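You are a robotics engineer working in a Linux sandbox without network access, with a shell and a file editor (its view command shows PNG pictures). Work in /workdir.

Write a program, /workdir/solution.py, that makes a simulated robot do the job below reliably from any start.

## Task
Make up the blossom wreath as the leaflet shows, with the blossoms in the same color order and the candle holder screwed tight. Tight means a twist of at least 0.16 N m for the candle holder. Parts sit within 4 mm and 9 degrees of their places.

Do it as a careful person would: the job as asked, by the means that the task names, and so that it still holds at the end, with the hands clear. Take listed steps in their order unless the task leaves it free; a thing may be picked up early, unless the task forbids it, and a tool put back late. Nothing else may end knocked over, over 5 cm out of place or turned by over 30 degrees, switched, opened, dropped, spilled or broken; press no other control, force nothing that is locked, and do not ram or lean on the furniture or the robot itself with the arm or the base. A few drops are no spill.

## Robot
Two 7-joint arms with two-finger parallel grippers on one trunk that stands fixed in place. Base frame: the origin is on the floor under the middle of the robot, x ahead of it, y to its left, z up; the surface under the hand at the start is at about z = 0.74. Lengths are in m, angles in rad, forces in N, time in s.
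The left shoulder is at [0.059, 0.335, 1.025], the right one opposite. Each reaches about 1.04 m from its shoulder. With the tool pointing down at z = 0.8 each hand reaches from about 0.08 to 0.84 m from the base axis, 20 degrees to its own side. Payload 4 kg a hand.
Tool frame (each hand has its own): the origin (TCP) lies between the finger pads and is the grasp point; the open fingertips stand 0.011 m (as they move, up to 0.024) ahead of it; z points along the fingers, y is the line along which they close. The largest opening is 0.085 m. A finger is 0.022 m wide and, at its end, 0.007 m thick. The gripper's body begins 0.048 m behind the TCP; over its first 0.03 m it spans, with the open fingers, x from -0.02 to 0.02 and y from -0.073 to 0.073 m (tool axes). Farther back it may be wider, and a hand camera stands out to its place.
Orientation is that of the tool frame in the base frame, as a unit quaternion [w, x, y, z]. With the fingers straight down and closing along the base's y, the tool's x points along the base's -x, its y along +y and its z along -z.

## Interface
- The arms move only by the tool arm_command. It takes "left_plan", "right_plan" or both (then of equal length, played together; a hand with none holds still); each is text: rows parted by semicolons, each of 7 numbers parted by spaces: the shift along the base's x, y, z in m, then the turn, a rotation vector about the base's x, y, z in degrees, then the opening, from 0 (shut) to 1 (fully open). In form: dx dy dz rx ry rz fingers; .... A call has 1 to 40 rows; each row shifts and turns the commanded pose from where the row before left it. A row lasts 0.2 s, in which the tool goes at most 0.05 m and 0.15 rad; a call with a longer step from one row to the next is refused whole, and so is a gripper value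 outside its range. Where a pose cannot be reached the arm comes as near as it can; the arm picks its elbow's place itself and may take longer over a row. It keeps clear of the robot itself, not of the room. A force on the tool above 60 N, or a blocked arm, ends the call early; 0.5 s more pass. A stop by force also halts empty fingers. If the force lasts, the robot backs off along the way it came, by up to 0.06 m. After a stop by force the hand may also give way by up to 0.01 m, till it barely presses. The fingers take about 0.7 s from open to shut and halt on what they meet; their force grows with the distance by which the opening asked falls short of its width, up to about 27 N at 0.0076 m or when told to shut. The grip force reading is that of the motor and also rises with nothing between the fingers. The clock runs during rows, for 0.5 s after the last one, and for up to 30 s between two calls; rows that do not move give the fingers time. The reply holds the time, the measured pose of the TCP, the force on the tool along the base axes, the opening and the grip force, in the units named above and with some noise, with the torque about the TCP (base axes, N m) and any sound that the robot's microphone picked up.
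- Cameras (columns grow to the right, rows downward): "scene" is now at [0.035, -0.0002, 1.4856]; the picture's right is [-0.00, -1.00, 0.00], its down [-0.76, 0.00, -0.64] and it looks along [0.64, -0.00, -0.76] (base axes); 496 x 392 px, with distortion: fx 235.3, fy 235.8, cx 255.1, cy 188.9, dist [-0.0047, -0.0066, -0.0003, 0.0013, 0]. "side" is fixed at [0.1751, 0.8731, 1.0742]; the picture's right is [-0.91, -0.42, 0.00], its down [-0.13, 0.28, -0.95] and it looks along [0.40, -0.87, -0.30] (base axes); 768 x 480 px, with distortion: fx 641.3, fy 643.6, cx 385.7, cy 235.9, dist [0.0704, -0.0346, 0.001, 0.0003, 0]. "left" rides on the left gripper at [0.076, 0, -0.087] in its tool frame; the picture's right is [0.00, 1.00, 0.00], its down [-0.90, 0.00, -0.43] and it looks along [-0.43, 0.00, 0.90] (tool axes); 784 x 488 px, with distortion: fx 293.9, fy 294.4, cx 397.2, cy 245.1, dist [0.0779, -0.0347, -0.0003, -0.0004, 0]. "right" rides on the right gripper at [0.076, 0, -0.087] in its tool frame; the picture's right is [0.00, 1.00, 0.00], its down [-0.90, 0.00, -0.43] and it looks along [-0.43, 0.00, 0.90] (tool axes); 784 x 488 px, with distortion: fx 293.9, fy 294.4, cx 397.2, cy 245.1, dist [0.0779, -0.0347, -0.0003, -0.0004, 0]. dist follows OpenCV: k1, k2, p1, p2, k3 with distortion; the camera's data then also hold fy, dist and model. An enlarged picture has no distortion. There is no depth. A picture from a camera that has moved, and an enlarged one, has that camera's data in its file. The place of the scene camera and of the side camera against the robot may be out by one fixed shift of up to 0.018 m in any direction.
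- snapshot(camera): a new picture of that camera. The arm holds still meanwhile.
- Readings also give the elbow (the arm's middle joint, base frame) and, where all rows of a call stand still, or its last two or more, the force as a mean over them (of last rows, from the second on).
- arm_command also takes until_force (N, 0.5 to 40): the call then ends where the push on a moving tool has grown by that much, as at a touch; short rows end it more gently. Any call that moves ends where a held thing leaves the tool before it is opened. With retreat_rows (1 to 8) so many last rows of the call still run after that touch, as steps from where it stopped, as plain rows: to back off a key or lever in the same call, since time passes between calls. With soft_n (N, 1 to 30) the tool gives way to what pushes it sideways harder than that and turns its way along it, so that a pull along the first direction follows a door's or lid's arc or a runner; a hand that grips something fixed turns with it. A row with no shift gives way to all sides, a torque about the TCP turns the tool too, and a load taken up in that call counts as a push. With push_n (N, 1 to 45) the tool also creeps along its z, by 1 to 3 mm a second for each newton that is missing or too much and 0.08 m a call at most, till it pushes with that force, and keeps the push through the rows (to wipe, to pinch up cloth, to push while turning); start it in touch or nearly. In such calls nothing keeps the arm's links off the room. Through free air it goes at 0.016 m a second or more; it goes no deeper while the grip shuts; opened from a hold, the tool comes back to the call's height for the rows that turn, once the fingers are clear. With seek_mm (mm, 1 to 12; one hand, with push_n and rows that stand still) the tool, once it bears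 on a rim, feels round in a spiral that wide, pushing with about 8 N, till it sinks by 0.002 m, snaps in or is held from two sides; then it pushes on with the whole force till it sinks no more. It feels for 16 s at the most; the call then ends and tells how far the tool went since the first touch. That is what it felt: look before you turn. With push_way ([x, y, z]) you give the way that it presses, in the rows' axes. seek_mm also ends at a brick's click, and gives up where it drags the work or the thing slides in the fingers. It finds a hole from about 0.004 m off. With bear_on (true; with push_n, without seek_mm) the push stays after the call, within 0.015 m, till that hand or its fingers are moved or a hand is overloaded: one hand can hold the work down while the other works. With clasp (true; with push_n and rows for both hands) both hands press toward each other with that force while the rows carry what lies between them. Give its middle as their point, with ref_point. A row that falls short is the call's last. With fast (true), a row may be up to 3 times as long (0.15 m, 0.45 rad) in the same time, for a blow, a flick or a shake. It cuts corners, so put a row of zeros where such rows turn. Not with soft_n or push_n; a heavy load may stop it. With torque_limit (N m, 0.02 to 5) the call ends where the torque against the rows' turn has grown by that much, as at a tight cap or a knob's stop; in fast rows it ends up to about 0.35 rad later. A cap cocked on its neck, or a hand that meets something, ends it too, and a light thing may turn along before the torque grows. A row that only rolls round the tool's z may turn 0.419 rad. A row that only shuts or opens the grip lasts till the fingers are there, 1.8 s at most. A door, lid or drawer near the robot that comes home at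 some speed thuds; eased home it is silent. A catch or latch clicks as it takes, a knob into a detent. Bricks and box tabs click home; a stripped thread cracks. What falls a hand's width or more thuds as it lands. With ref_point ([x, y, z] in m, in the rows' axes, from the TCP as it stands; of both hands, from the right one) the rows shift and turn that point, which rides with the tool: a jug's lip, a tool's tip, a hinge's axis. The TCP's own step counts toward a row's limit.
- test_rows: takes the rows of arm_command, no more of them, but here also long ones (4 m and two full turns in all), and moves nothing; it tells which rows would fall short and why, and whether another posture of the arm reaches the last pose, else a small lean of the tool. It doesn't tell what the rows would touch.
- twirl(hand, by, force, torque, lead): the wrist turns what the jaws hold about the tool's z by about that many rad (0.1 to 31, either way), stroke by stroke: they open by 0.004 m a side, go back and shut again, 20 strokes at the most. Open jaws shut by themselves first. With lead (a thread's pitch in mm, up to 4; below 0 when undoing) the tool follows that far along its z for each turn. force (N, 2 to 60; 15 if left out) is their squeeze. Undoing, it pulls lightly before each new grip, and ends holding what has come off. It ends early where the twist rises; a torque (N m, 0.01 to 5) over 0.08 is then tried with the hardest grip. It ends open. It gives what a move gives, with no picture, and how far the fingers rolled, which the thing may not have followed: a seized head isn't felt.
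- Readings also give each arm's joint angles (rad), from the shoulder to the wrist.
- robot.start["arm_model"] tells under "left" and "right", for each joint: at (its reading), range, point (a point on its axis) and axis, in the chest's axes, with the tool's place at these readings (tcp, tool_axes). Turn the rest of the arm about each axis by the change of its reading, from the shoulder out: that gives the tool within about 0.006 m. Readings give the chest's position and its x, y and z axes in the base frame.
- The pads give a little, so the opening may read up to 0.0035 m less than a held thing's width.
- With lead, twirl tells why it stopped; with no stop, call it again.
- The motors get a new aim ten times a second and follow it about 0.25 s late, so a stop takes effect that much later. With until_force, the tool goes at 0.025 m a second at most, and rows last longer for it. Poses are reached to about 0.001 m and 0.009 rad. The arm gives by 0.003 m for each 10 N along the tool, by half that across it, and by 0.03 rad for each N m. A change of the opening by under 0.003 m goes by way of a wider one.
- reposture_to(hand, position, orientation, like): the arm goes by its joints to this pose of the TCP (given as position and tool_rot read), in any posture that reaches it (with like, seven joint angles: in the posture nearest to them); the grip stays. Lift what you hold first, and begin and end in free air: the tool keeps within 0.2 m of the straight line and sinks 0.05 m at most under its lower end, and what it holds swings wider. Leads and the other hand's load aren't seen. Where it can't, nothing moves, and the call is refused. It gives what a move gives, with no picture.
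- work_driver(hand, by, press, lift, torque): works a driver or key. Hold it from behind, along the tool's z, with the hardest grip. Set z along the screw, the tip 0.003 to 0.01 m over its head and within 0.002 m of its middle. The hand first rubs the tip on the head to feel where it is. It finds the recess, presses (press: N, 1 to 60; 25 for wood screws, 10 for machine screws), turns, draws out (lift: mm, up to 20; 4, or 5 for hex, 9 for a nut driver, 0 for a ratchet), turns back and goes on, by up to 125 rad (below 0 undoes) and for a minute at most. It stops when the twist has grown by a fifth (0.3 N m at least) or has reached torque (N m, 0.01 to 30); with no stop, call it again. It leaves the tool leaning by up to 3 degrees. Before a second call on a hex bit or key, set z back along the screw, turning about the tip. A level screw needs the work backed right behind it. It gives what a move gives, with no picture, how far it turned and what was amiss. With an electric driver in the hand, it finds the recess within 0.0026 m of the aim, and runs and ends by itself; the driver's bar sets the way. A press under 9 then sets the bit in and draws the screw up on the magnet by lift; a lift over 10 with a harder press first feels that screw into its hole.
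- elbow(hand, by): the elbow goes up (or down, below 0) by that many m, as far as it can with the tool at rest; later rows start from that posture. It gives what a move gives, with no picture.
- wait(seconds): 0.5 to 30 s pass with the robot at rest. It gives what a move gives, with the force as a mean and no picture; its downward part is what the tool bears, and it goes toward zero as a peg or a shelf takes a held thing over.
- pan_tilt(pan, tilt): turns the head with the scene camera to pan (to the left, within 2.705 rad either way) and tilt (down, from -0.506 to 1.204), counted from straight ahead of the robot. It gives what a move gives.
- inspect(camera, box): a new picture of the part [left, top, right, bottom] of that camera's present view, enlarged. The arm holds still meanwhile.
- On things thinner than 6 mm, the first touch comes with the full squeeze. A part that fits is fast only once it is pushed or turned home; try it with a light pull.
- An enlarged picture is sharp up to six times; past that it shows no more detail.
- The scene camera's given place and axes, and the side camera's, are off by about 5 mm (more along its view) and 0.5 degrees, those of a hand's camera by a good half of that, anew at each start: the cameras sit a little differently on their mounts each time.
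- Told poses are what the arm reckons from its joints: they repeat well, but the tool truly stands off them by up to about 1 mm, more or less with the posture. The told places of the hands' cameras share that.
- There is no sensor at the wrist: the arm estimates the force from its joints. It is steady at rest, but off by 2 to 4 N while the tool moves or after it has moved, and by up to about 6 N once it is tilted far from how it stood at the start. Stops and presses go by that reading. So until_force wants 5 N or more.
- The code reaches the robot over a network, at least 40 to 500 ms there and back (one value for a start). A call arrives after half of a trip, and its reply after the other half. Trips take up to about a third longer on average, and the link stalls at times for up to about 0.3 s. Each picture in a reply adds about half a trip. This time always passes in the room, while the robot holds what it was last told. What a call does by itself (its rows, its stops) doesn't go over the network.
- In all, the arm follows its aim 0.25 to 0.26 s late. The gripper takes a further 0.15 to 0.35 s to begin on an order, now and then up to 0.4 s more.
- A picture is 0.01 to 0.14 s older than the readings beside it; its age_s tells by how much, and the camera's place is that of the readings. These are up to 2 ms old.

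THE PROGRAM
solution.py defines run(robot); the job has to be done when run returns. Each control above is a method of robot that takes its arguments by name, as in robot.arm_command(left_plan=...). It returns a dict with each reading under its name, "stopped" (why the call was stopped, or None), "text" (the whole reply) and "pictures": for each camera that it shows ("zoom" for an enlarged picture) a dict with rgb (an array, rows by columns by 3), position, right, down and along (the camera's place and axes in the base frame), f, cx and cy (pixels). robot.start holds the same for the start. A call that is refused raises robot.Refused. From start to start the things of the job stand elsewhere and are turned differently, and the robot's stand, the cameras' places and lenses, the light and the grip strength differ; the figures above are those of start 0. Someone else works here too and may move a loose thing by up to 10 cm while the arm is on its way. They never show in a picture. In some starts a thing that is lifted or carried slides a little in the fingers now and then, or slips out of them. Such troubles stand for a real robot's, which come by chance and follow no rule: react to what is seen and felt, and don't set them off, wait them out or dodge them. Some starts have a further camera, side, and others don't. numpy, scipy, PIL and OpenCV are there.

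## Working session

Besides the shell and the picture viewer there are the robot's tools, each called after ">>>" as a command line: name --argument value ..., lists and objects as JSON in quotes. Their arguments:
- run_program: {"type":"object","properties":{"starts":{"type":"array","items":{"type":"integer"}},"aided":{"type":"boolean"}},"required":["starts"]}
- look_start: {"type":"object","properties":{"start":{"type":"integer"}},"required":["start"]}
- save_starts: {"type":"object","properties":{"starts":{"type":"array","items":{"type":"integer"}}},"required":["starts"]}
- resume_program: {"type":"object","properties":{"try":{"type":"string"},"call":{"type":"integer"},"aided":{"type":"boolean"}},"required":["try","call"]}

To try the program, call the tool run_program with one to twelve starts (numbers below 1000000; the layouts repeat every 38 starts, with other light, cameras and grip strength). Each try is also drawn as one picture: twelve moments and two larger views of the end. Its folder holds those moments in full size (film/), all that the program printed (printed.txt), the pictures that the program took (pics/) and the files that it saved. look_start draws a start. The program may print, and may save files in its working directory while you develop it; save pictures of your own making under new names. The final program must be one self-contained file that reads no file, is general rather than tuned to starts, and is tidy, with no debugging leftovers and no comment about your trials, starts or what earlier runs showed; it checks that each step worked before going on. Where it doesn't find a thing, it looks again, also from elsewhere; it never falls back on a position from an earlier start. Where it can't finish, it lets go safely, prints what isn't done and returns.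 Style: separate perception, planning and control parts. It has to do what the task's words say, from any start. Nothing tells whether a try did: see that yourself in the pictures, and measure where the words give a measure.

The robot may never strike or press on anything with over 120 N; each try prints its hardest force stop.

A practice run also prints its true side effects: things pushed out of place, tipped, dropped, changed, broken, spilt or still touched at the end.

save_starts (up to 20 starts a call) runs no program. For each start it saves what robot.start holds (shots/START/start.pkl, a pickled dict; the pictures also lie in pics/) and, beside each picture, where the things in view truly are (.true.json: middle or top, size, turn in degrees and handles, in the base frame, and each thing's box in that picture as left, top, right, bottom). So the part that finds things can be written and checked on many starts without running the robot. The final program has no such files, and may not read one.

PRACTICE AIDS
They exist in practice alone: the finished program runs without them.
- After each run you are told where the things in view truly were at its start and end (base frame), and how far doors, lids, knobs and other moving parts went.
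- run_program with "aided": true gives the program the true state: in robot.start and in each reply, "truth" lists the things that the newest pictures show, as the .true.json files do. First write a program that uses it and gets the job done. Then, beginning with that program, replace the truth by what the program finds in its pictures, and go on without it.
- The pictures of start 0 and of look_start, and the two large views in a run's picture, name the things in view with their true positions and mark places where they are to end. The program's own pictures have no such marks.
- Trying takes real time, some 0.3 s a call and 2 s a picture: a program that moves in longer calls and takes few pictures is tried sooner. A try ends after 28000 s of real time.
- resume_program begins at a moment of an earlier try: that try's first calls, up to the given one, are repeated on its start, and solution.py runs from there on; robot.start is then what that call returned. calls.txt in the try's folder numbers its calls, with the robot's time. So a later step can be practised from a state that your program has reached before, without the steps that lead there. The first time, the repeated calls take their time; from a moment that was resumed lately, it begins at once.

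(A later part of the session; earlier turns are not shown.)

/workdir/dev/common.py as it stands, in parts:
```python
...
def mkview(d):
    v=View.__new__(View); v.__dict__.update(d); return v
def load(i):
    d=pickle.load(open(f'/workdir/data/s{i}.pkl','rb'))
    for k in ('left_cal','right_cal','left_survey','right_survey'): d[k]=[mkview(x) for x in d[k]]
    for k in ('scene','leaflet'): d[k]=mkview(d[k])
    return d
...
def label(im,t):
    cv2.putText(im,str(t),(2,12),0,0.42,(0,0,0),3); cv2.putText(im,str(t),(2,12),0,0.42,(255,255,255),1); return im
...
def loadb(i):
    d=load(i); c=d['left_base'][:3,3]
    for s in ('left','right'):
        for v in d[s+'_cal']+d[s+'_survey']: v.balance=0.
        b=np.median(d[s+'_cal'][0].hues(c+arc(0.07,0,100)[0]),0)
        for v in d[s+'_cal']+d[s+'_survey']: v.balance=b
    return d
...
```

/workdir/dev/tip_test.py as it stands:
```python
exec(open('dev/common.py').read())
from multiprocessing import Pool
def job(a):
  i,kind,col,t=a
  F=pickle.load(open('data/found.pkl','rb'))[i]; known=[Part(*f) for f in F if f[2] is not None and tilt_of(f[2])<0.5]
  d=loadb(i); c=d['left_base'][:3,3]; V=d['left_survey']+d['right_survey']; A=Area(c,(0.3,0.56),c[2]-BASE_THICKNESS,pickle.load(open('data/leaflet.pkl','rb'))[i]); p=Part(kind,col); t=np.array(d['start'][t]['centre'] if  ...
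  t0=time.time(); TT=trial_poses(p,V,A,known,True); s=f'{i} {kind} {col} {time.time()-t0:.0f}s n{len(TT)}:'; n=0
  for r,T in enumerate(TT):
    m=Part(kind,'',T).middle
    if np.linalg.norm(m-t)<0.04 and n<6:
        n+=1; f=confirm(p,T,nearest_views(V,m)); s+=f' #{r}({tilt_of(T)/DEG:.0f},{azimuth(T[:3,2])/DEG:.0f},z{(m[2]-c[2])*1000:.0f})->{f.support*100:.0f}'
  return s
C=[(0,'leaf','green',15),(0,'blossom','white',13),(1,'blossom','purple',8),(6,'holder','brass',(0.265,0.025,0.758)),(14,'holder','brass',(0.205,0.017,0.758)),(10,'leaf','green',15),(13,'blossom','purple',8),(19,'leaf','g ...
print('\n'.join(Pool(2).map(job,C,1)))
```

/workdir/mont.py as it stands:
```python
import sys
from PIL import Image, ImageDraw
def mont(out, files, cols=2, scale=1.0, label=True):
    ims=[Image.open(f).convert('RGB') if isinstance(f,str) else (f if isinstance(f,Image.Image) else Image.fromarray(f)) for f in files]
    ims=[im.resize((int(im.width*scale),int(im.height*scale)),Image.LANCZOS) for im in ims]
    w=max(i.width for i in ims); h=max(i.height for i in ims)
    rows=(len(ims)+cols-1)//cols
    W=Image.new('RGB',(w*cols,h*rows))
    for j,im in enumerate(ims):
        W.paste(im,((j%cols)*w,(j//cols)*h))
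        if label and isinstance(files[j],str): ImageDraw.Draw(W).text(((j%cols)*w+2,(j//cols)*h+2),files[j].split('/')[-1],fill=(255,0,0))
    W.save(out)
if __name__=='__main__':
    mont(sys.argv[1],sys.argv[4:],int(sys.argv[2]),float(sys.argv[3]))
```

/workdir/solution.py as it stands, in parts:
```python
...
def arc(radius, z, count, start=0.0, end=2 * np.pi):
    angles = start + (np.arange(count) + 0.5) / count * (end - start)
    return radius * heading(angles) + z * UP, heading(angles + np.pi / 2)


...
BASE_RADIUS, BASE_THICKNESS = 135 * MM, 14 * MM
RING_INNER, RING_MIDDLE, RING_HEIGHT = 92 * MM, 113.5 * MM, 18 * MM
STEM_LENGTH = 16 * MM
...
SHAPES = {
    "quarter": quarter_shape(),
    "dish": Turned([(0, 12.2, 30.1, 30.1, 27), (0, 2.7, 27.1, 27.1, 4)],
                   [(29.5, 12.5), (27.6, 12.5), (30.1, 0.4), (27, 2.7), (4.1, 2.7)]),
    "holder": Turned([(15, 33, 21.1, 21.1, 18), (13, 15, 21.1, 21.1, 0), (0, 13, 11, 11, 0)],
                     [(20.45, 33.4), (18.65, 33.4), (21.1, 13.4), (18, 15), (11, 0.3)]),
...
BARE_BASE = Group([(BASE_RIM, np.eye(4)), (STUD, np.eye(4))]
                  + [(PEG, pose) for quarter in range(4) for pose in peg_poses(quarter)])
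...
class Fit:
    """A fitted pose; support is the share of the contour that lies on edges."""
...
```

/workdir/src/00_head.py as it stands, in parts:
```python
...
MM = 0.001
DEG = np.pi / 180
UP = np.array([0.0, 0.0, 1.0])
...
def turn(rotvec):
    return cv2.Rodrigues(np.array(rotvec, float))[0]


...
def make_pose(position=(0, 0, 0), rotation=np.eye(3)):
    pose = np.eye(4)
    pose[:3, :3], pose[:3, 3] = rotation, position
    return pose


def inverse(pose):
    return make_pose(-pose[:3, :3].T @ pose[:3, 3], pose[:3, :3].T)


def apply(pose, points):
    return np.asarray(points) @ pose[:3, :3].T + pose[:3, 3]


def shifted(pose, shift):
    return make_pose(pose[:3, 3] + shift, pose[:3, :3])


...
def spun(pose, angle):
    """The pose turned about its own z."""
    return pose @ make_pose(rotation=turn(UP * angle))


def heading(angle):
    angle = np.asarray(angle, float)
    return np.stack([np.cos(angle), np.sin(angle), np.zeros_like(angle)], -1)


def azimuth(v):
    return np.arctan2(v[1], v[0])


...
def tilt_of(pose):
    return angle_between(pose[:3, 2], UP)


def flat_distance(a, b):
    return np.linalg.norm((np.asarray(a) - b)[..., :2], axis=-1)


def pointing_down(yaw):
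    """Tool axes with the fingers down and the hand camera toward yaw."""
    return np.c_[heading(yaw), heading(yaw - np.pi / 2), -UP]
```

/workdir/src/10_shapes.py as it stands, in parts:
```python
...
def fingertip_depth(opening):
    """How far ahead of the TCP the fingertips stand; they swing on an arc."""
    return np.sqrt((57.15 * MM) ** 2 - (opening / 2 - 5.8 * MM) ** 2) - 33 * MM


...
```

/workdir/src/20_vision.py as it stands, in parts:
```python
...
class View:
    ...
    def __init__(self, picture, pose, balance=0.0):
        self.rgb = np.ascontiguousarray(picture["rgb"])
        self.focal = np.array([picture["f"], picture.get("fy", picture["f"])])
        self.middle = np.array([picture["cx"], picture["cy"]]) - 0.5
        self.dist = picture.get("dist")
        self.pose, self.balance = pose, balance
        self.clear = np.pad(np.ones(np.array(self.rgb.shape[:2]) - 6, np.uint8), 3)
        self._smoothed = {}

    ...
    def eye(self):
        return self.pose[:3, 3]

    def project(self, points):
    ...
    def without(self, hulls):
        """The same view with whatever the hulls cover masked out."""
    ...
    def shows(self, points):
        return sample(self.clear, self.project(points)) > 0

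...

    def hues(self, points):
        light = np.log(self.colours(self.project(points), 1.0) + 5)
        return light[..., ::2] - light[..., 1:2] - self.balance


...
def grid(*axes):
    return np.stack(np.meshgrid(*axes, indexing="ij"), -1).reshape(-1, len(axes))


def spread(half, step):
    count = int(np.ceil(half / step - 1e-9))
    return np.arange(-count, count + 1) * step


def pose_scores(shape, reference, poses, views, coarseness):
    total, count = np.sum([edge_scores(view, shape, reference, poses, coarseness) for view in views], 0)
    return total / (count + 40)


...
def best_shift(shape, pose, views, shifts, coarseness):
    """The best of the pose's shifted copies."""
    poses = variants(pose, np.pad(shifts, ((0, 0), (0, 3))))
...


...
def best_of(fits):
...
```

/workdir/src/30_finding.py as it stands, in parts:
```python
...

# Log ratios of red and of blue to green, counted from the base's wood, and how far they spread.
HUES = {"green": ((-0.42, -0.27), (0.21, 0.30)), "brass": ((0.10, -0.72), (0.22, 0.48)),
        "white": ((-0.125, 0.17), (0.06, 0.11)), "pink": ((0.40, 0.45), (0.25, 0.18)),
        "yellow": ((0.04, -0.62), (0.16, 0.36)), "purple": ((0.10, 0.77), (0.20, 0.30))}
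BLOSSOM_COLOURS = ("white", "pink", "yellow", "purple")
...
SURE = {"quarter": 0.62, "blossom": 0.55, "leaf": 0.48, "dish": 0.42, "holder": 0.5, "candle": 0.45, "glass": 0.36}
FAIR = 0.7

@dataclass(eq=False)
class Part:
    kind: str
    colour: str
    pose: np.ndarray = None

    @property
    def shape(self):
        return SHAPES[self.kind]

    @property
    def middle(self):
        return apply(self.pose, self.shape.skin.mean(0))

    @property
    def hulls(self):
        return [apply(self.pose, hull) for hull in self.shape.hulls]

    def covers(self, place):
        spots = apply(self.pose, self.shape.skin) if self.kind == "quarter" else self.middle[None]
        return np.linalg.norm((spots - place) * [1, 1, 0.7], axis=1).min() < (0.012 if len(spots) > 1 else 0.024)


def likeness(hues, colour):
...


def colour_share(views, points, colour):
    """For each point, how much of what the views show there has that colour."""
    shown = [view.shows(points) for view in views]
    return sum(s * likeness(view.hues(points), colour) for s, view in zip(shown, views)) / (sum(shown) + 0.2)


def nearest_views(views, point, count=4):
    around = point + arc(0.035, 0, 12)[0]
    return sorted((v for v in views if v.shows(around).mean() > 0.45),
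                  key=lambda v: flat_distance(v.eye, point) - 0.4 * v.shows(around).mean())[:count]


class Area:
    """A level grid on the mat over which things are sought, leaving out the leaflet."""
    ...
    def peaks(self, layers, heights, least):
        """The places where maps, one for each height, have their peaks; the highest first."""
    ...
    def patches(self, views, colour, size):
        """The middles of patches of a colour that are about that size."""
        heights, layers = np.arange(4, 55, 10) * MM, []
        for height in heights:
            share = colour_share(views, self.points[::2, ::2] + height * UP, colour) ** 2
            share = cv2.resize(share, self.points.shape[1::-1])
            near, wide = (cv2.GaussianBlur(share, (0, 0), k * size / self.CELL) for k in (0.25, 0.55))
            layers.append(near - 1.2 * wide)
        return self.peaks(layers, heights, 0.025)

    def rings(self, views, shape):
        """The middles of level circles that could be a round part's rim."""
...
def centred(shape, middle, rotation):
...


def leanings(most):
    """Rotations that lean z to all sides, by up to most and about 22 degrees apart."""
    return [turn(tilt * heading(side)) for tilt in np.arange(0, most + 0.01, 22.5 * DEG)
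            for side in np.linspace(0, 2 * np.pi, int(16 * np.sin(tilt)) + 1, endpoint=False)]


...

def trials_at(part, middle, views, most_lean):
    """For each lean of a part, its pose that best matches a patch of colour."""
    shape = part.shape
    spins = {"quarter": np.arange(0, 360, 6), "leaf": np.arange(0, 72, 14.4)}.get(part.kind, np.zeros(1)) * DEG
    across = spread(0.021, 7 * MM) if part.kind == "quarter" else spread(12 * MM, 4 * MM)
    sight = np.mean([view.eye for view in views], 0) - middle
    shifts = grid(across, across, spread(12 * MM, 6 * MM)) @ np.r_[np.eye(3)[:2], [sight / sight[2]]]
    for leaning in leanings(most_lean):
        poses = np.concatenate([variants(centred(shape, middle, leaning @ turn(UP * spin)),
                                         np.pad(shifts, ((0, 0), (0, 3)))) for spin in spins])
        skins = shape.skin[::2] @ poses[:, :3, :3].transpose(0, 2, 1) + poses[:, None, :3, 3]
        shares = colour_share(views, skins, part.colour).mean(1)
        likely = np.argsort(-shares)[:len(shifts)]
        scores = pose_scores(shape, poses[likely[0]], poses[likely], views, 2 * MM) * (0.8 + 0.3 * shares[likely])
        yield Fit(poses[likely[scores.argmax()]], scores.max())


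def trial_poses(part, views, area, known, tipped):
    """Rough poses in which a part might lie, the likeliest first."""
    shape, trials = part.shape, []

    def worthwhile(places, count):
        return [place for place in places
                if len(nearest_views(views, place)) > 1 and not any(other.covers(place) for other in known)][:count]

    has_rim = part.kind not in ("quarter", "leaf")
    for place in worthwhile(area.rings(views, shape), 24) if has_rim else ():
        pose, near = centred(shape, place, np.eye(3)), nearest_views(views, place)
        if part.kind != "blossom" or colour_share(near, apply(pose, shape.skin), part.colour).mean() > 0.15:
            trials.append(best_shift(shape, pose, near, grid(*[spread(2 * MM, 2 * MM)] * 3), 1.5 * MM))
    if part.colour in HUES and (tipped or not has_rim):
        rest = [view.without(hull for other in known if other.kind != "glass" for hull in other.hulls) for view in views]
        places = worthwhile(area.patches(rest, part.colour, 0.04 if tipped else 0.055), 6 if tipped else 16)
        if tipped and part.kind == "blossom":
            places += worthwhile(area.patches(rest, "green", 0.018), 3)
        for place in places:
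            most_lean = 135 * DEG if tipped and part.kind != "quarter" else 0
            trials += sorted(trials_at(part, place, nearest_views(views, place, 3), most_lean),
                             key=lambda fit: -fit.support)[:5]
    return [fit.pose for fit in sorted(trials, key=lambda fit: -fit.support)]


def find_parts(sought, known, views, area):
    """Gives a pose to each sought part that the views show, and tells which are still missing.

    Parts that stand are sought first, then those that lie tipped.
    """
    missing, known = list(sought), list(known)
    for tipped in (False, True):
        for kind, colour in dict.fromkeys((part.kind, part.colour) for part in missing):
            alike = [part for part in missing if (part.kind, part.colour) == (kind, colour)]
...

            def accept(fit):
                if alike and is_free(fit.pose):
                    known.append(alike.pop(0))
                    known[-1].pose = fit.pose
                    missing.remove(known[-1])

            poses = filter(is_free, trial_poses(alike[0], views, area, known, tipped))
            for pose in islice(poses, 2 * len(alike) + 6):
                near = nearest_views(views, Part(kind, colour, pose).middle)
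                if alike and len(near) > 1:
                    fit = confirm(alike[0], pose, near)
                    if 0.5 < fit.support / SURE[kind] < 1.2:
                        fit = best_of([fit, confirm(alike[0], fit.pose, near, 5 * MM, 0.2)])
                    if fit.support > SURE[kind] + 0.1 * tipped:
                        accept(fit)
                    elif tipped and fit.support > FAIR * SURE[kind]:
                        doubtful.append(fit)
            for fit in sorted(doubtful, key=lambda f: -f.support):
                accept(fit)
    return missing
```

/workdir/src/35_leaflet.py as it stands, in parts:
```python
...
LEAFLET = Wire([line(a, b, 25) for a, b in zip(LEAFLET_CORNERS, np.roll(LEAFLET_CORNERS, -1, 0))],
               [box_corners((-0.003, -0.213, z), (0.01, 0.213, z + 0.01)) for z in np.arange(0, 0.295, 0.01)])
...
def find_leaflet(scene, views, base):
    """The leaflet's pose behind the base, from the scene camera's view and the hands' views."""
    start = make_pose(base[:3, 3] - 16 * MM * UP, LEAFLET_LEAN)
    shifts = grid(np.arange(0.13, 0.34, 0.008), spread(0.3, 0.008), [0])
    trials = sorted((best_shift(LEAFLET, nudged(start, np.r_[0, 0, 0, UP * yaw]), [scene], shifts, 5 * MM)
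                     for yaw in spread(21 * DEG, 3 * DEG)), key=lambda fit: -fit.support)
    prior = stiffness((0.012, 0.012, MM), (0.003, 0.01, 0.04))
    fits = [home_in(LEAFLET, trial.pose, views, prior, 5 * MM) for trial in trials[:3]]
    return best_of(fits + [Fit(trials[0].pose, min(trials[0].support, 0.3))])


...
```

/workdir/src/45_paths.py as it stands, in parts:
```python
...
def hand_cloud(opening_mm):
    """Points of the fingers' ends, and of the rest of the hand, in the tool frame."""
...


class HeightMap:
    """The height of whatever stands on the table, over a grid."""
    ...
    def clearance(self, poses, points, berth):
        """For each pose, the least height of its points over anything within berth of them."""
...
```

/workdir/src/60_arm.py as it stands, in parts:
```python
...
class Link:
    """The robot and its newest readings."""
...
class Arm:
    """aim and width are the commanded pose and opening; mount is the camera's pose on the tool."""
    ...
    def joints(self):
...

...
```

View /workdir/v/a.png

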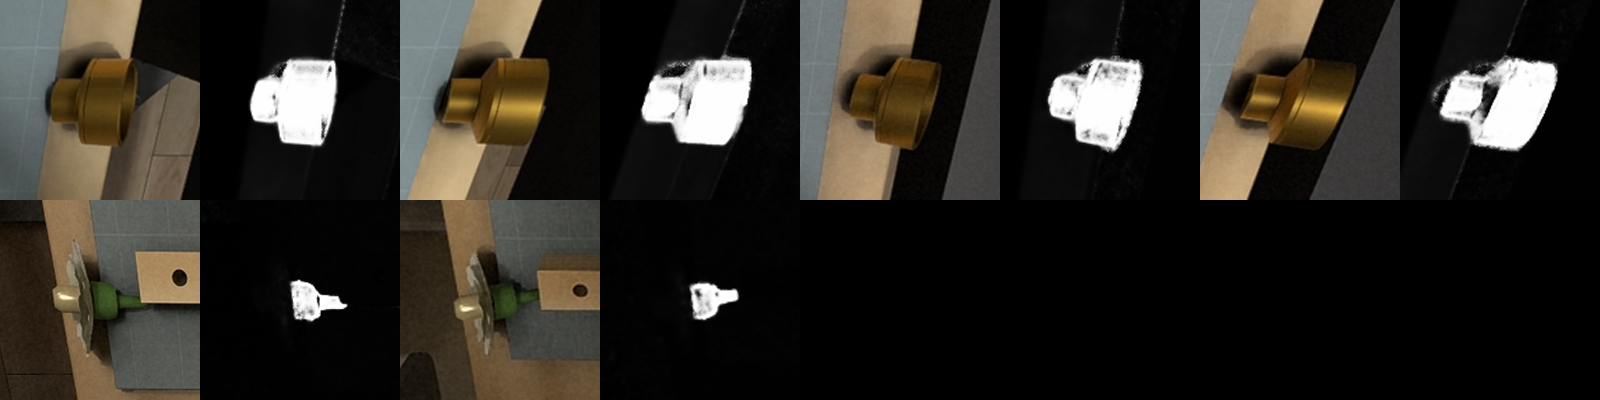

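```bash
cd /workdir && python - <<'E'
s=open('src/20_vision.py').read()
s=s.replace('''    def hues(self, points):
        light = np.log(self.colours(self.project(points), 1.0) + 5)
        return''','''    def hues(self, points=None):
        """Log ratios of red and of blue to green, at points or else all over the picture."""
        colours = cv2.GaussianBlur(self.rgb, (0, 0), 1) if points is None else self.colours(self.project(points), 1.0)
        light = np.log(colours + np.float32(5))
        return''')
open('src/20_vision.py','w').write(s)
s=open('src/30_finding.py').read()
s=s.replace("# Log ratios of red and of blue to green, counted from the base's wood, and how far they spread.","# The parts' hues, and how far they spread.")
s=s.replace('''def colour_share(views, points, colour):
    """For each point, how much of what the views show there has that colour."""
    shown = [view.shows(points) for view in views]
    return sum(s * likeness(view.hues(points), colour) for s, view in zip(shown, views)) / (sum(shown) + 0.2)
''','''def colour_share(views, points, colour):
    """For each point, how much of what the views show there has that colour."""
    shown = [view.shows(points) for view in views]
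    return sum(s * likeness(view.hues(points), colour) for s, view in zip(shown, views)) / np.maximum(sum(shown), 1.3)


def stencil(view, part):
    """The view with nothing left in it but the part's colours."""
    hues, view = view.hues(), copy(view)
    colours = (part.colour, part.colour, "green" if part.kind == "blossom" else part.colour)
    view.rgb, view.smoothed = np.uint8(200 * np.dstack([likeness(hues, c) for c in colours]) + 55), {}
    return view
''')
s=s.replace('''            share = colour_share(views, self.points[::2, ::2] + height * UP, colour) ** 2
            share = cv2.resize(share, self.points.shape[1::-1])
            near, wide = (cv2.GaussianBlur(share, (0, 0), k * size / self.CELL) for k in (0.25, 0.55))
            layers.append(near - 1.2 * wide)
''','''            share = colour_share(views, self.points[::2, ::2] + height * UP, colour)
            share = cv2.resize(share, self.points.shape[1::-1])
            agreed, wide = (cv2.GaussianBlur(share ** 3, (0, 0), k * size / self.CELL) for k in (0.25, 0.55))
            doubted = cv2.GaussianBlur(share * (1 - share), (0, 0), 0.55 * size / self.CELL)
            layers.append((agreed - 1.1 * wide) * (wide / (wide + doubted + 1e-3)) ** 2)
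''').replace("return self.peaks(layers, heights, 0.025)","return self.peaks(layers, heights, 0.004)")
s=s.replace('''    shifts = grid(across, across, spread(12 * MM, 6 * MM)) @ np.r_[np.eye(3)[:2], [sight / sight[2]]]
''','''    shifts = grid(across, across, np.arange(-21, 8, 7) * MM) @ np.r_[np.eye(3)[:2], [sight / sight[2]]]
    stencils = [stencil(view, part) for view in views]
''')
s=s.replace("scores = pose_scores(shape, poses[likely[0]], poses[likely], views, 2 * MM) * (0.8 + 0.3 * shares[likely])","scores = pose_scores(shape, poses[likely[0]], poses[likely], stencils, 2 * MM) * (0.8 + 0.3 * shares[likely])")
open('src/30_finding.py','w').write(s)
E
sed -i 's/_smoothed/smoothed/g' src/20_vision.py; sed -i 's/v.__dict__.update(d); return v/v.__dict__.update(d); v.smoothed={}; return v/' dev/common.py
python dev/tip_test.py | cut -c1-150 | head -7
```

```text
0 leaf green 8s n10: #0(45,30,z0)->56 #1(68,174,z-14)->18 #2(135,-150,z-7)->20 #3(45,-0,z0)->56 #4(23,13,z0)->56
0 blossom white 27s n42: #0(68,174,z0)->38 #1(45,180,z0)->38 #3(90,-175,z-7)->23 #8(90,164,z-14)->21 #9(68,-90,z0)->18
1 blossom purple 9s n10: #0(45,-90,z7)->45 #1(135,90,z0)->26 #2(112,-66,z-7)->17 #3(112,-66,z-21)->17 #4(68,-90,z0)->45 #5(112,-90,z-14)->20
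6 holder brass 12s n44: #0(23,-141,z7)->20 #1(67,-42,z-7)->21 #2(45,-30,z0)->20 #3(45,-0,z0)->21 #4(0,0,z0)->20 #6(0,0,z8)->17
14 holder brass 10s n39: #0(0,0,z3)->16 #1(68,174,z3)->60 #2(23,-141,z10)->23 #3(45,180,z10)->30 #4(67,-42,z3)->18 #5(0,0,z8)->18
10 leaf green 4s n5: #0(45,30,z0)->59 #1(135,-150,z0)->21 #2(45,-0,z0)->59 #3(135,-120,z-14)->17 #4(45,60,z-7)->58
13 blossom purple 14s n15: #0(45,-0,z0)->46 #1(45,-0,z-10)->46 #2(68,6,z-7)->46 #3(68,6,z-3)->46 #4(90,-5,z-21)->0 #5(90,-5,z-24)->0
```

```bash
cd /workdir && python - <<'E'
s=open('src/30_finding.py').read()
s=s.replace('''    stencils = [stencil(view, part) for view in views]
''','''    stencils = [stencil(view, part) for view in views]
    around = middle + grid(spread(0.04, 2 * MM), spread(0.04, 2 * MM), [0])
    patch = around[stencils[0].colours(views[0].project(around)).max(1) > 150]
''')
s=s.replace('''        yield Fit(poses[likely[scores.argmax()]], scores.max())
''','''        best = poses[likely[scores.argmax()]]
        left_over = views[0].without(apply(best, hull) for hull in shape.hulls).shows(patch).sum() / (len(patch) + 1)
        yield Fit(best, scores.max() * (1 - min(0.6, 2.5 * left_over)))
''')
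open('src/30_finding.py','w').write(s)
E
python dev/tip_test.py | cut -c1-110; python dev/find_test.py | cut -c1-140 | grep "MISS\| [23][0-9][ |/]"
```

```text
0 leaf green 8s n10: #0(45,30,z0)->56 #1(23,13,z0)->56 #2(45,-0,z0)->56 #3(135,-150,z-7)->20 #4(68,174,z-14)->
0 blossom white 20s n42: #5(68,174,z0)->38 #6(45,180,z0)->38 #10(90,-175,z-7)->23 #15(90,164,z-14)->21 #16(68,
1 blossom purple 8s n10: #0(45,-90,z7)->45 #1(135,90,z0)->26 #2(112,-66,z-7)->17 #3(112,-66,z-21)->17 #4(23,-9
6 holder brass 13s n44: #0(23,-141,z7)->20 #1(67,-42,z-7)->21 #2(45,-30,z0)->20 #3(45,-0,z0)->21 #4(0,0,z0)->2
14 holder brass 8s n39: #0(68,174,z3)->60 #1(23,-141,z10)->23 #2(45,180,z10)->30 #3(0,0,z3)->16 #4(68,-66,z3)-
10 leaf green 4s n5: #0(45,30,z0)->59 #1(135,-150,z0)->21 #2(68,174,z-14)->17 #3(45,60,z-7)->58 #4(135,-120,z-
13 blossom purple 10s n15: #0(45,-0,z0)->46 #1(45,-0,z-10)->46 #2(112,6,z-31)->0 #3(45,30,z-3)->46 #4(90,-5,z-
19 leaf green 5s n5: #0(23,-90,z3)->67 #1(0,0,z17)->67 #2(135,-90,z10)->0 #3(23,-141,z3)->67 #4(23,-39,z3)->67
6 leaf green 5s n5: #0(23,-39,z3)->59 #1(23,-90,z3)->59 #2(45,-60,z-4)->59 #3(0,0,z10)->59 #4(23,13,z-4)->19
6 blossom pink 10s n11: #0(45,30,z6)->71 #1(45,60,z6)->71 #2(135,-150,z-1)->50 #3(135,-120,z6)->50 #4(23,64,z-
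0|qu 85 87 87 82|di 65|ho 67|ca 70|gl 59|ye 78 79|pi 81 80|pu 76 75|wh 75 MISS|le 73 70 69 56/50 90s
6|qu 89 86 90 90|di 60|ho MISS|ca 72|gl 52|ye 75 69|pi 70 71/52|pu 70 69|wh 66 65|le 64 68 63 59/38 50s
```

```bash
cd /workdir && sed -i 's/about 22 degrees apart/about 18 degrees apart/; s/most + 0.01, 22.5 \* DEG/most + 0.01, 18 * DEG/; s/int(16 \* np.sin(tilt)) + 1/int(20 * np.sin(tilt)) + 1/; s/stencils, 2 \* MM/stencils, 3 * MM/; s/most_lean = 135 \* DEG/most_lean = 144 * DEG/; s/^FAIR = 0.7/FAIR = 0.62/' src/30_finding.py; python dev/tip_test.py | cut -c1-90; python dev/find_test.py | cut -c1-140 | grep "MISS\| [23][0-9][ |/]"
```

```text
0 leaf green 16s n10: #0(36,30,z0)->57 #1(54,16,z0)->56 #2(18,13,z0)->56 #3(144,-150,z-7)-
0 blossom white 49s n42: #16(90,-176,z-7)->21 #18(72,180,z0)->38 #19(36,-120,z0)->13 #20(9
1 blossom purple 19s n10: #0(54,-90,z0)->45 #1(36,-90,z0)->45 #2(108,-72,z-14)->19 #3(144,
6 holder brass 26s n44: #0(54,-48,z0)->20 #1(0,0,z0)->20 #2(18,-90,z0)->19 #3(54,-26,z0)->
14 holder brass 19s n39: #0(54,-48,z-4)->21 #1(18,-141,z10)->23 #2(0,0,z3)->16 #3(18,167,z
10 leaf green 8s n5: #0(54,37,z0)->59 #1(36,30,z0)->59 #2(36,60,z-7)->59 #3(144,-150,z0)->
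13 blossom purple 25s n15: #0(54,16,z0)->46 #1(54,16,z-3)->46 #2(36,-0,z-10)->46 #3(36,-0,
19 leaf green 8s n5: #0(36,-90,z3)->67 #1(18,-90,z3)->67 #2(144,90,z-4)->29 #3(18,-141,z3)
6 leaf green 8s n5: #0(36,-60,z-4)->59 #1(18,-39,z3)->59 #2(144,120,z3)->26 #3(18,13,z3)->
6 blossom pink 19s n11: #0(36,30,z6)->71 #1(54,37,z6)->71 #2(36,60,z6)->71 #3(144,-150,z6)
Still running in the background as job /tmp/bash_jobs.1000/a8ddf409a1d3 (pid 2820).
```

```bash
cd /workdir && kill -- -$(cat /tmp/bash_jobs.1000/a8ddf409a1d3/pid); python - <<'E'
s=open('src/20_vision.py').read()
a=s.index('    def hues(self, points=None)'); b=s.index('        return light[..., ::2]')
s=s[:a]+'''    def hues(self, points):
        """Log ratios of red and of blue to green."""
        light = np.log(self.colours(self.project(points), 1.0) + 5)
'''+s[b:]
open('src/20_vision.py','w').write(s)
s=open('src/30_finding.py').read()
a=s.index('def stencil'); b=s.index('def nearest_views'); s=s[:a]+s[b:]
a=s.index('def trials_at'); b=s.index('def trial_poses')
s=s[:a]+'''def trials_at(part, middle, views, most_lean):
    """For each lean of a part, the pose in which its silhouette best covers a patch of colour."""
    shape = part.shape
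    spins = {"quarter": np.arange(0, 360, 5), "leaf": np.arange(0, 72, 14.4)}.get(part.kind, np.zeros(1)) * DEG
    cell = 3 * MM if part.kind == "quarter" else 1.5 * MM
    half, play = 36, 20
    plane = middle + cell * grid(spread(half + play, 1), spread(half + play, 1), [0])
    colours = {part.colour, "green" if part.kind == "blossom" else part.colour}
    patches = [np.float32(view.shows(plane) * np.max([likeness(view.hues(plane), c) for c in colours], 0))
               .reshape(2 * (half + play) + 1, -1) for view in views]
    sights = np.array([(view.eye - middle) / (view.eye - middle)[2] for view in views])
    shifts = grid(spread(12, 1), spread(12, 1), spread(0.018, 3 * MM) / cell) @ np.r_[np.eye(3)[:2], [sights.mean(0)]]
    cells = [np.clip(np.round(shifts - shifts[:, 2:] * sight).astype(int) + play, 0, 2 * play).T for sight in sights]

    def best_cover(pose):
        hulls = [(apply(pose, hull) - middle) / cell for hull in shape.hulls]
        cover = 0
        for patch, sight, (rows, columns, _) in zip(patches, sights, cells):
            shadow = np.zeros((2 * half + 1,) * 2, np.float32)
            for hull in hulls:
                corners = np.round(8 * ((hull - hull[:, 2:] * sight)[:, 1::-1] + half))
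                cv2.fillConvexPoly(shadow, cv2.convexHull(corners.astype(np.int32, order="C")), 1, shift=3)
            margin = cv2.dilate(shadow, np.ones((9, 9))) - shadow
            cover += cv2.matchTemplate(patch, shadow - margin, cv2.TM_CCORR)[rows, columns] / shadow.sum()
        return Fit(shifted(pose, cell * shifts[cover.argmax()]), cover.max() / len(views))

    return [best_of(best_cover(centred(shape, middle, leaning @ turn(UP * spin))) for spin in spins)
            for leaning in leanings(most_lean)]


'''+s[b:]
s=s.replace("trials_at(part, place, nearest_views(views, place, 3), most_lean)","trials_at(part, place, nearest_views(rest, place, 3) or nearest_views(views, place, 3), most_lean)")
open('src/30_finding.py','w').write(s)
E
timeout 500 python dev/tip_test.py | cut -c1-100
```

```text
0 leaf green 6s n10: #0(54,16,z3)->57 #1(126,-154,z0)->21 #2(36,30,z3)->57 #3(144,-150,z0)->21 #4(72
0 blossom white 6s n42: #35(72,180,z0)->38 #36(54,-175,z3)->38 #37(54,164,z9)->30 #38(36,180,z9)->19
1 blossom purple 5s n10: #0(54,-90,z3)->45 #1(54,-90,z3)->45 #2(54,-69,z3)->45 #3(54,-69,z3)->45 #4(
6 holder brass 5s n44: #0(54,-175,z6)->58 #1(72,180,z-3)->58 #2(108,-72,z-3)->18 #3(36,180,z6)->29 #
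14 holder brass 5s n39: #0(54,-175,z1)->61 #1(72,180,z-8)->40 #2(54,164,z1)->60 #3(36,180,z1)->32 #4
10 leaf green 3s n5: #0(54,37,z0)->59 #1(36,30,z6)->59 #2(144,-150,z6)->23 #3(126,-154,z3)->23 #4(12
13 blossom purple 5s n15: #0(54,16,z-1)->46 #1(54,16,z-3)->46 #2(36,-0,z5)->46 #3(54,-5,z-4)->46 #4(
19 leaf green 4s n5: #0(36,-90,z4)->67 #1(144,90,z4)->30 #2(90,-107,z-2)->17 #3(90,64,z-8)->15 #4(10
6 leaf green 3s n5: #0(36,-60,z4)->59 #1(144,120,z4)->26 #2(18,-39,z4)->59 #3(36,-30,z1)->59 #4(36,-
6 blossom pink 5s n11: #0(126,-132,z5)->50 #1(72,36,z8)->71 #2(54,58,z8)->71 #3(54,37,z8)->71 #4(126
```

```bash
cd /workdir && python - <<'E'
s=open('src/30_finding.py').read()
a=s.index('def trial_poses'); b=s.index('def find_parts')
s=s[:a]+'''def trial_poses(part, views, area, known, tipped):
    """Rough poses in which a part might lie, the likeliest first."""
    shape, has_rim = part.shape, part.kind not in ("quarter", "leaf")

    def worthwhile(places, count):
        return [place for place in places
                if len(nearest_views(views, place)) > 1 and not any(other.covers(place) for other in known)][:count]

    standing = []
    for place in worthwhile(area.rings(views, shape), 24) if has_rim else ():
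        pose, near = centred(shape, place, np.eye(3)), nearest_views(views, place)
        if part.kind != "blossom" or colour_share(near, apply(pose, shape.skin), part.colour).mean() > 0.15:
            standing.append(best_shift(shape, pose, near, grid(*[spread(2 * MM, 2 * MM)] * 3), 1.5 * MM))
    if part.colour not in HUES or (has_rim and not tipped):
        return [fit.pose for fit in ranked(standing)]
    rest = [view.without(hull for other in known if other.kind != "glass" for hull in other.hulls) for view in views]
    places = worthwhile(area.patches(rest, part.colour, 0.04 if tipped else 0.055), 6 if tipped else 16)
    if part.kind == "blossom":
        places += worthwhile(area.patches(rest, "green", 0.018), 3)
    by_place = [ranked(trials_at(part, place, nearest_views(views, place, 3), 144 * DEG * tipped)) for place in places]
    by_rank = [ranked(fits) for fits in zip(*by_place)]
    return [fit.pose for fits in [*by_rank[:1], ranked(standing)[:3], *by_rank[1:5]] for fit in fits]


'''+s[b:]
s=s.replace("islice(poses, 2 * len(alike) + 6)","islice(poses, 2 * len(alike) + (20 if tipped else 4))").replace("for fit in sorted(doubtful, key=lambda f: -f.support):","for fit in ranked(doubtful):")
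s=s.replace('''            for leaning in leanings(most_lean)]''','''            for leaning in leanings(min(most_lean, 18 * DEG) if part.kind == "quarter" else most_lean)]''')
open('src/30_finding.py','w').write(s)
s=open('src/20_vision.py').read()
s+='''

def ranked(fits):
    return sorted(fits, key=lambda fit: -fit.support)
'''
open('src/20_vision.py','w').write(s)
s=open('src/35_leaflet.py').read()
s=s.replace('''sorted((best_shift(LEAFLET''','''ranked(best_shift(LEAFLET''').replace('''                     for yaw in spread(21 * DEG, 3 * DEG)), key=lambda fit: -fit.support)''','''                    for yaw in spread(21 * DEG, 3 * DEG))''')
open('src/35_leaflet.py','w').write(s)
E
timeout 570 python dev/find_test.py | cut -c1-140 | grep "MISS\| [23][0-9][ |/]\|^1[89]"
```

```text
0|qu 87 86 87 86|di 65|ho 67|ca 70|gl 59|ye 78 79|pi 81 80|pu 76 75|wh 75 38/64|le 72 69 70 57/49 60s
18|qu 90 89 89 86|di 61|ho 64/5|ca 70|gl 61|ye 72 49|pi 75 72|pu 78 77|wh 75 68|le 64 71 74 62 38s
19|qu 91 89 90 88|di 62|ho 60|ca 74|gl 62|ye 75 49|pi 80 68|pu 76 77|wh 78 72|le 69 65 64 67/36 39s
```

```bash
cd /workdir && python - <<'E'
s=open('src/30_finding.py').read()
s=s.replace('''"purple": ((0.10, 0.77), (0.20, 0.30))}''','''"purple": ((0.10, 0.77), (0.20, 0.30)),
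        "wood": ((0.01, 0.0), (0.08, 0.13)), "mat": ((-0.23, 0.32), (0.07, 0.11))}''')
s=s.replace('''class Part:
    kind: str
    colour: str
    pose: np.ndarray = None
''','''class Part:
    """A part of the kit; seat is its place on the base, once it has been put there."""
    kind: str
    colour: str
    pose: np.ndarray = None
    seat: np.ndarray = None

    def __str__(self):
        return f"{self.colour} {self.kind}"
''')
open('src/30_finding.py','w').write(s)
E
cat > src/37_terrain.py <<'E'
# =============================================================================
# Perception: what else lies on the table
# =============================================================================

MAT_THICKNESS, RACK_HEIGHT, CLUTTER_HEIGHT = 8 * MM, 18 * MM, 80 * MM


def map_terrain(views, area, base, parts):
    """Hulls of the mat, of the racks on it and of the other things behind it."""
    views = [view.without(hull for part in parts for hull in part.hulls) for view in views]
    points = area.points

    def blobs(mask, least, height):
        mask = cv2.morphologyEx(np.uint8(mask), cv2.MORPH_OPEN, np.ones((int(least / area.CELL),) * 2))
        outlines = cv2.findContours(mask, cv2.RETR_EXTERNAL, cv2.CHAIN_APPROX_SIMPLE)[0]
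        corners = [cv2.convexHull(o)[:, 0] for o in sorted(outlines, key=cv2.contourArea, reverse=True)]
        return [points[c[:, 1], c[:, 0]] + height * UP for c in corners], corners

    on_base = flat_distance(points, base[:3, 3]) < BASE_RADIUS + 5 * MM
    mat_colour = colour_share(views, points, "mat")
    mats, corners = blobs((mat_colour > 0.5) | on_base, 6 * MM, 0)
    on_mat = cv2.fillConvexPoly(np.zeros(on_base.shape, np.uint8), corners[0], 1) > 0
    raised_wood = colour_share(views, points + RACK_HEIGHT * UP, "wood") > 0.6
    racks, _ = blobs(raised_wood & on_mat & ~on_base, 12 * MM, RACK_HEIGHT)
    table = points - MAT_THICKNESS * UP
    covered = (colour_share(views, table, "wood") < 0.15) & (sum(view.shows(table) for view in views) > 0)
    beside_leaflet = abs(apply(inverse(area.leaflet), table)[..., 1]) > 0.28
    behind = points[..., 0] > base[0, 3] + BASE_RADIUS
    clutter, _ = blobs(covered & behind & beside_leaflet & ~on_mat, 0.03, CLUTTER_HEIGHT)
    return mats[:1] + racks + clutter
E
cat > src/50_plan.py <<'E'
# =============================================================================
# Planning: the order of work, and the grips
# =============================================================================

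KIT = ([("quarter", "green")] * 4 + [("dish", "brass"), ("holder", "brass"), ("candle", "white")]
       + [("blossom", colour) for colour in BLOSSOM_COLOURS] * 2 + [("leaf", "green")] * 4 + [("glass", "clear")])
DISH_FLOOR, CUP_FLOOR = 2.7 * MM, 15.2 * MM


@dataclass
class Handling:
    """How a kind of part is gripped and put in.

    width is its size between the pads, low the height of the fingertips on it, squeeze how much
    less than the width is asked of the fingers, and depth how far it goes down from the first
    possible touch to its seat.
    """
    width: float
    low: float
    squeeze: float
    depth: float


HANDLING = {kind: Handling(*np.array(sizes) * MM) for kind, sizes in {
    "quarter": (43.5, 4.0, 9, 17.4), "dish": (60.2, 3.0, 9, 13.0), "holder": (42.2, 16.0, 9, 10.3),
    "leaf": (13.7, 25.5, 9, 16.0), "blossom": (12.4, 35.0, 9, 16.0),
    "candle": (34.0, 34.0, 7, 18.2), "glass": (52.4, 88.0, 7, 12.0)}.items()}


@dataclass(eq=False)
class Step:
    kind: str
    colour: str
    seat: np.ndarray


def steps_of_leaflet(eyelet_colours):
    """The leaflet's steps in their order, with each part's seat in the frame of the base."""
    def on_ring(angle, z):
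        return make_pose(RING_MIDDLE * heading(angle) + z * UP, turn(UP * angle))

    def picks(kind, colour):
        return [Step(kind, colour, on_ring(angle, RING_HEIGHT - STEM_LENGTH))
                for angle, wanted in zip(EYELET_ANGLES, eyelet_colours) if wanted == colour]

    return ([Step("quarter", "green", on_ring(angle * DEG, 0)) for angle in (225, 315, 135, 45)]
            + [Step("dish", "brass", np.eye(4)), Step("holder", "brass", make_pose(DISH_FLOOR * UP))]
            + picks("leaf", "green") + [step for colour in BLOSSOM_COLOURS for step in picks("blossom", colour)]
            + [Step("candle", "white", make_pose((DISH_FLOOR + CUP_FLOOR) * UP)),
               Step("glass", "clear", make_pose(DISH_FLOOR * UP))])


class Table:
    """All that is known of the things on the table."""

    def __init__(self, base):
        self.base, self.leaflet, self.terrain = base, None, None
        self.parts = [Part(kind, colour) for kind, colour in KIT]
        self.middle = base[:3, 3] - BASE_THICKNESS * UP

    def known(self, but=None):
        return [part for part in self.parts if part.pose is not None and part is not but]

    def seated(self, kind):
        return [part for part in self.parts if part.kind == kind and part.seat is not None]

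    def strip(self, side):
        """The least and the greatest y for an arm's elbow and wrist: over its own half of the table."""
        return sorted(self.middle[1] + side * np.array([-0.2, 0.53]))

    def area(self, middle, halves):
        return Area(middle, halves, self.base[2, 3] - BASE_THICKNESS, self.leaflet)

    def heights(self, but=None):
        mat = self.base[2, 3] - BASE_THICKNESS
        hulls = [hull for part in self.known(but) for hull in part.hulls]
        hulls += [apply(self.base, arc(BASE_RADIUS, 0, 48)[0])]
        hulls += [apply(self.base @ pose, hull) for shape, pose in BARE_BASE.members for hull in shape.hulls]
        if self.leaflet is not None:
            hulls += [apply(self.leaflet, hull) for hull in LEAFLET.hulls]
        if self.terrain is None:
            return HeightMap(mat + SHAPES["glass"].height, hulls)
        return HeightMap(mat - MAT_THICKNESS, hulls + self.terrain)

    def move_base(self, base):
        for part in self.parts:
            if part.seat is not None:
                part.pose = base @ inverse(self.base) @ part.pose
        self.base = base


def open_width(kind):
    return HANDLING[kind].width + 13 * MM


def hand_on(kind, spin, lean=0.0, higher=0.0):
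    """The tool's pose on a part. spin is the camera's side; lean raises that side of the hand.

    A leaning hand takes a pick's knob with the pads' lower corners, clear of its crown.
    """
    handling, rotation = HANDLING[kind], pointing_down(spin) @ turn([0, lean, 0])
    tip = fingertip_depth(handling.width)
    if kind in ("leaf", "blossom"):
        side = 1 if lean < 0 else -1
        on_tool = [side * 11 * MM, 0, tip]
        on_part = side * np.interp(abs(lean), (0, 25 * DEG), (11 * MM, 3.5 * MM)) * heading(spin)
    else:
        on_tool, on_part = [0, 0, tip - 9 * MM], 9 * MM * UP
    return make_pose(on_part + (handling.low + higher) * UP - rotation @ on_tool, rotation)


def backed_off(tool, distance):
    return shifted(tool, -distance * tool[:3, 2])


def tool_costs(tools, width, heights, chain, joints, strip):
    """How awkward it is for the open hand to come to each tool pose; inf where it can't."""
    tools = np.array(tools)
    fingers, body = hand_cloud(round(width / MM))
    cost = 1.5 * (1 + tools[:, 2, 2])
    for berth, weight in ((3 * MM, np.inf), (6 * MM, 0.8), (12 * MM, 0.3), (21 * MM, 0.1)):
        tight = ((heights.clearance(tools, fingers, berth) < 1.2 * MM)
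                 | (heights.clearance(tools, body, 2 * berth) < 2 * berth))
        cost[tight] += weight
    free = np.isfinite(cost)
    if free.any():
        postures, strain = chain.postures(tools[free], strip)
        cost[free] += strain + 0.06 * abs(postures[:, 6] - joints[6])
        cost[free] += chain.postures([backed_off(tool, 0.08) for tool in tools[free]], strip)[1]
    return cost


def placings(kind, seat, grip):
    """The tool poses that put a part, gripped so, on its seat."""
    return [spun(seat, spin) @ grip for spin in ([0] if kind == "quarter" else np.arange(0, 360, 15) * DEG)]


def plan_grip(part, seat, heights, chain, joints, strip):
    """The tool's pose on a part that serves best both to take it and to put it down, or None."""
    kind, tilt = part.kind, tilt_of(part.pose)
    spins = np.array([90, 270] if kind == "quarter" else range(0, 360, 15)) * DEG
    if tilt > 20 * DEG:
        spins = spins + (kind != "quarter") * azimuth(part.pose[2, :3])
    leans = np.array([0] if tilt < 20 * DEG or kind in ("quarter", "dish") else [0, -15, 15, 25, 35, 45, 55]) * DEG
    best, least = None, 12.0
    for lean, higher in grid(leans, [0, 1.5 * MM, 3 * MM]):
        extra = 1.2 * abs(lean) + 0.3 * (lean < 0) + 0.6 * higher / MM
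        if extra < least:
            grips = [hand_on(kind, spin, lean, higher) for spin in spins]
            cost = extra + tool_costs([part.pose @ g for g in grips], open_width(kind), heights, chain, joints, strip)
            if cost.min() < least:
                at_seat = tool_costs([seat @ g for g in grips], open_width(kind), heights, chain, joints, strip)
                cost += at_seat if kind == "quarter" else at_seat.min()
            if cost.min() < least:
                best, least = grips[cost.argmin()], cost.min()
    return best
E
cat > dev/t.py <<'E'
exec(open('dev/common.py').read())
from multiprocessing import Pool
class R: pass
def job(i):
    d=loadb(i); V=d['left_survey']+d['right_survey']; T=Table(d['left_base']); T.leaflet=pickle.load(open('data/leaflet.pkl','rb'))[i]; T.parts=[Part(*f) for f in pickle.load(open('data/found.pkl','rb'))[i]]
    T.terrain=map_terrain(V,T.area(T.middle,(0.3,0.56)),T.base,T.parts); H=T.heights(); c=H.cells(T.middle)
    im=cv2.applyColorMap(np.uint8(np.clip((H._grown[0]-0.738)/0.15,0,1)**0.6*255),cv2.COLORMAP_TURBO)[c[1]-187:c[1]+187,c[0]-80:c[0]+110,::-1].transpose(1,0,2)[::-1,::-1].copy()
    r=R(); r.start=pickle.load(open(f'shots/{i}/start.pkl','rb')); link=Link(r); arms=[Arm(link,n) for n in('left','right')]; s=f'{i}:'; t=time.time()
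    for p in T.parts:
        a=arms[int(p.middle[1]<T.middle[1])]; seat=T.base@[x for x in steps_of_leaflet(['purple','green','yellow','pink','green','white']*2) if (x.kind,x.colour)==(p.kind,p.colour)][0].seat
        g=plan_grip(p,seat,T.heights(p),a.chain,a.joints,T.strip(a.side))
        if g is None: s+=f' {p} NONE({tilt_of(p.pose)/DEG:.0f},{azimuth(p.pose[:3,2])/DEG:.0f})'
        elif tilt_of(p.pose)>0.3: s+=f' {p}({tilt_of(p.pose)/DEG:.0f},{azimuth(p.pose[:3,2])/DEG:.0f}) lean {np.arcsin(g[2,0])/DEG:.0f} tool {180-tilt_of(p.pose@g)/DEG:.0f}'
    return s+f' {time.time()-t:.0f}s',label(im,i)
Rs=Pool(2).map(job,range(20),1); print(' | '.join(r[0] for r in Rs)); mont('v/a.png',[r[1] for r in Rs[:16]],4)
E
timeout 570 python dev/t.py
```

```text
0: yellow blossom NONE(0,-77) yellow blossom NONE(1,-91) purple blossom NONE(0,-53) purple blossom NONE(0,-130) white blossom(64,177) lean 55 tool 52 green leaf NONE(0,-77) green leaf NONE(1,16) green leaf NONE(1,144) green leaf(49,19) lean 45 tool 12 3s | 1: purple blossom(53,-81) lean 45 tool 8 2s | 2: yellow blossom(52,43) lean 35 tool 20 2s | 3: green quarter NONE(1,11) pink blossom NONE(5,-178) white blossom NONE(0,15) green leaf NONE(1,121) 2s | 4: 2s | 5: green quarter NONE(0,65) white candle NONE(1,34) pink blossom NONE(0,9) 2s | 6: brass holder(56,-174) lean 45 tool 16 pink blossom(52,42) lean 15 tool 37 green leaf(38,-59) lean 15 tool 23 3s | 7: purple blossom NONE(0,94) purple blossom NONE(1,68) green leaf NONE(1,-95) green leaf NONE(0,124) green leaf NONE(1,10) green leaf NONE(1,-38) 3s | 8: pink blossom(42,-4) lean 0 tool 42 green leaf NONE(11,146) 2s | 9: 2s | 10: green leaf(50,30) lean 35 tool 18 2s | 11: yellow blossom NONE(0,100) yellow blossom NONE(1,30) pink blossom NONE(1,52) pink blossom NONE(1,77) purple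 blossom NONE(6,102) purple blossom NONE(1,-68) green leaf NONE(1,-98) green leaf NONE(1,14) green leaf NONE(1,-69) green leaf NONE(1,-53) 3s | 12: yellow blossom NONE(1,176) yellow blossom NONE(1,49) pink blossom NONE(0,71) pink blossom NONE(2,129) purple blossom NONE(0,-81) purple blossom NONE(1,32) green leaf NONE(1,-119) green leaf NONE(0,69) green leaf NONE(1,51) green leaf NONE(1,78) 3s | 13: green quarter NONE(0,-17) brass dish NONE(1,-62) purple blossom NONE(52,9) white blossom NONE(1,0) green leaf NONE(1,-7) 2s | 14: green quarter NONE(0,-6) brass holder(56,177) lean 55 tool 1 pink blossom NONE(0,118) white blossom NONE(0,87) green leaf NONE(0,70) 2s | 15: purple blossom NONE(0,-163) purple blossom NONE(0,46) green leaf NONE(0,-84) green leaf NONE(0,11) green leaf NONE(0,155) green leaf NONE(1,-33) 3s | 16: green quarter NONE(0,-34) 2s | 17: pink blossom NONE(0,42) white blossom NONE(1,38) 2s | 18: green quarter NONE(0,-3) pink blossom NONE(0,7) green leaf NONE(1,120) 2s | 19: green leaf(36,-89) lean 15 tool 22 2s
```

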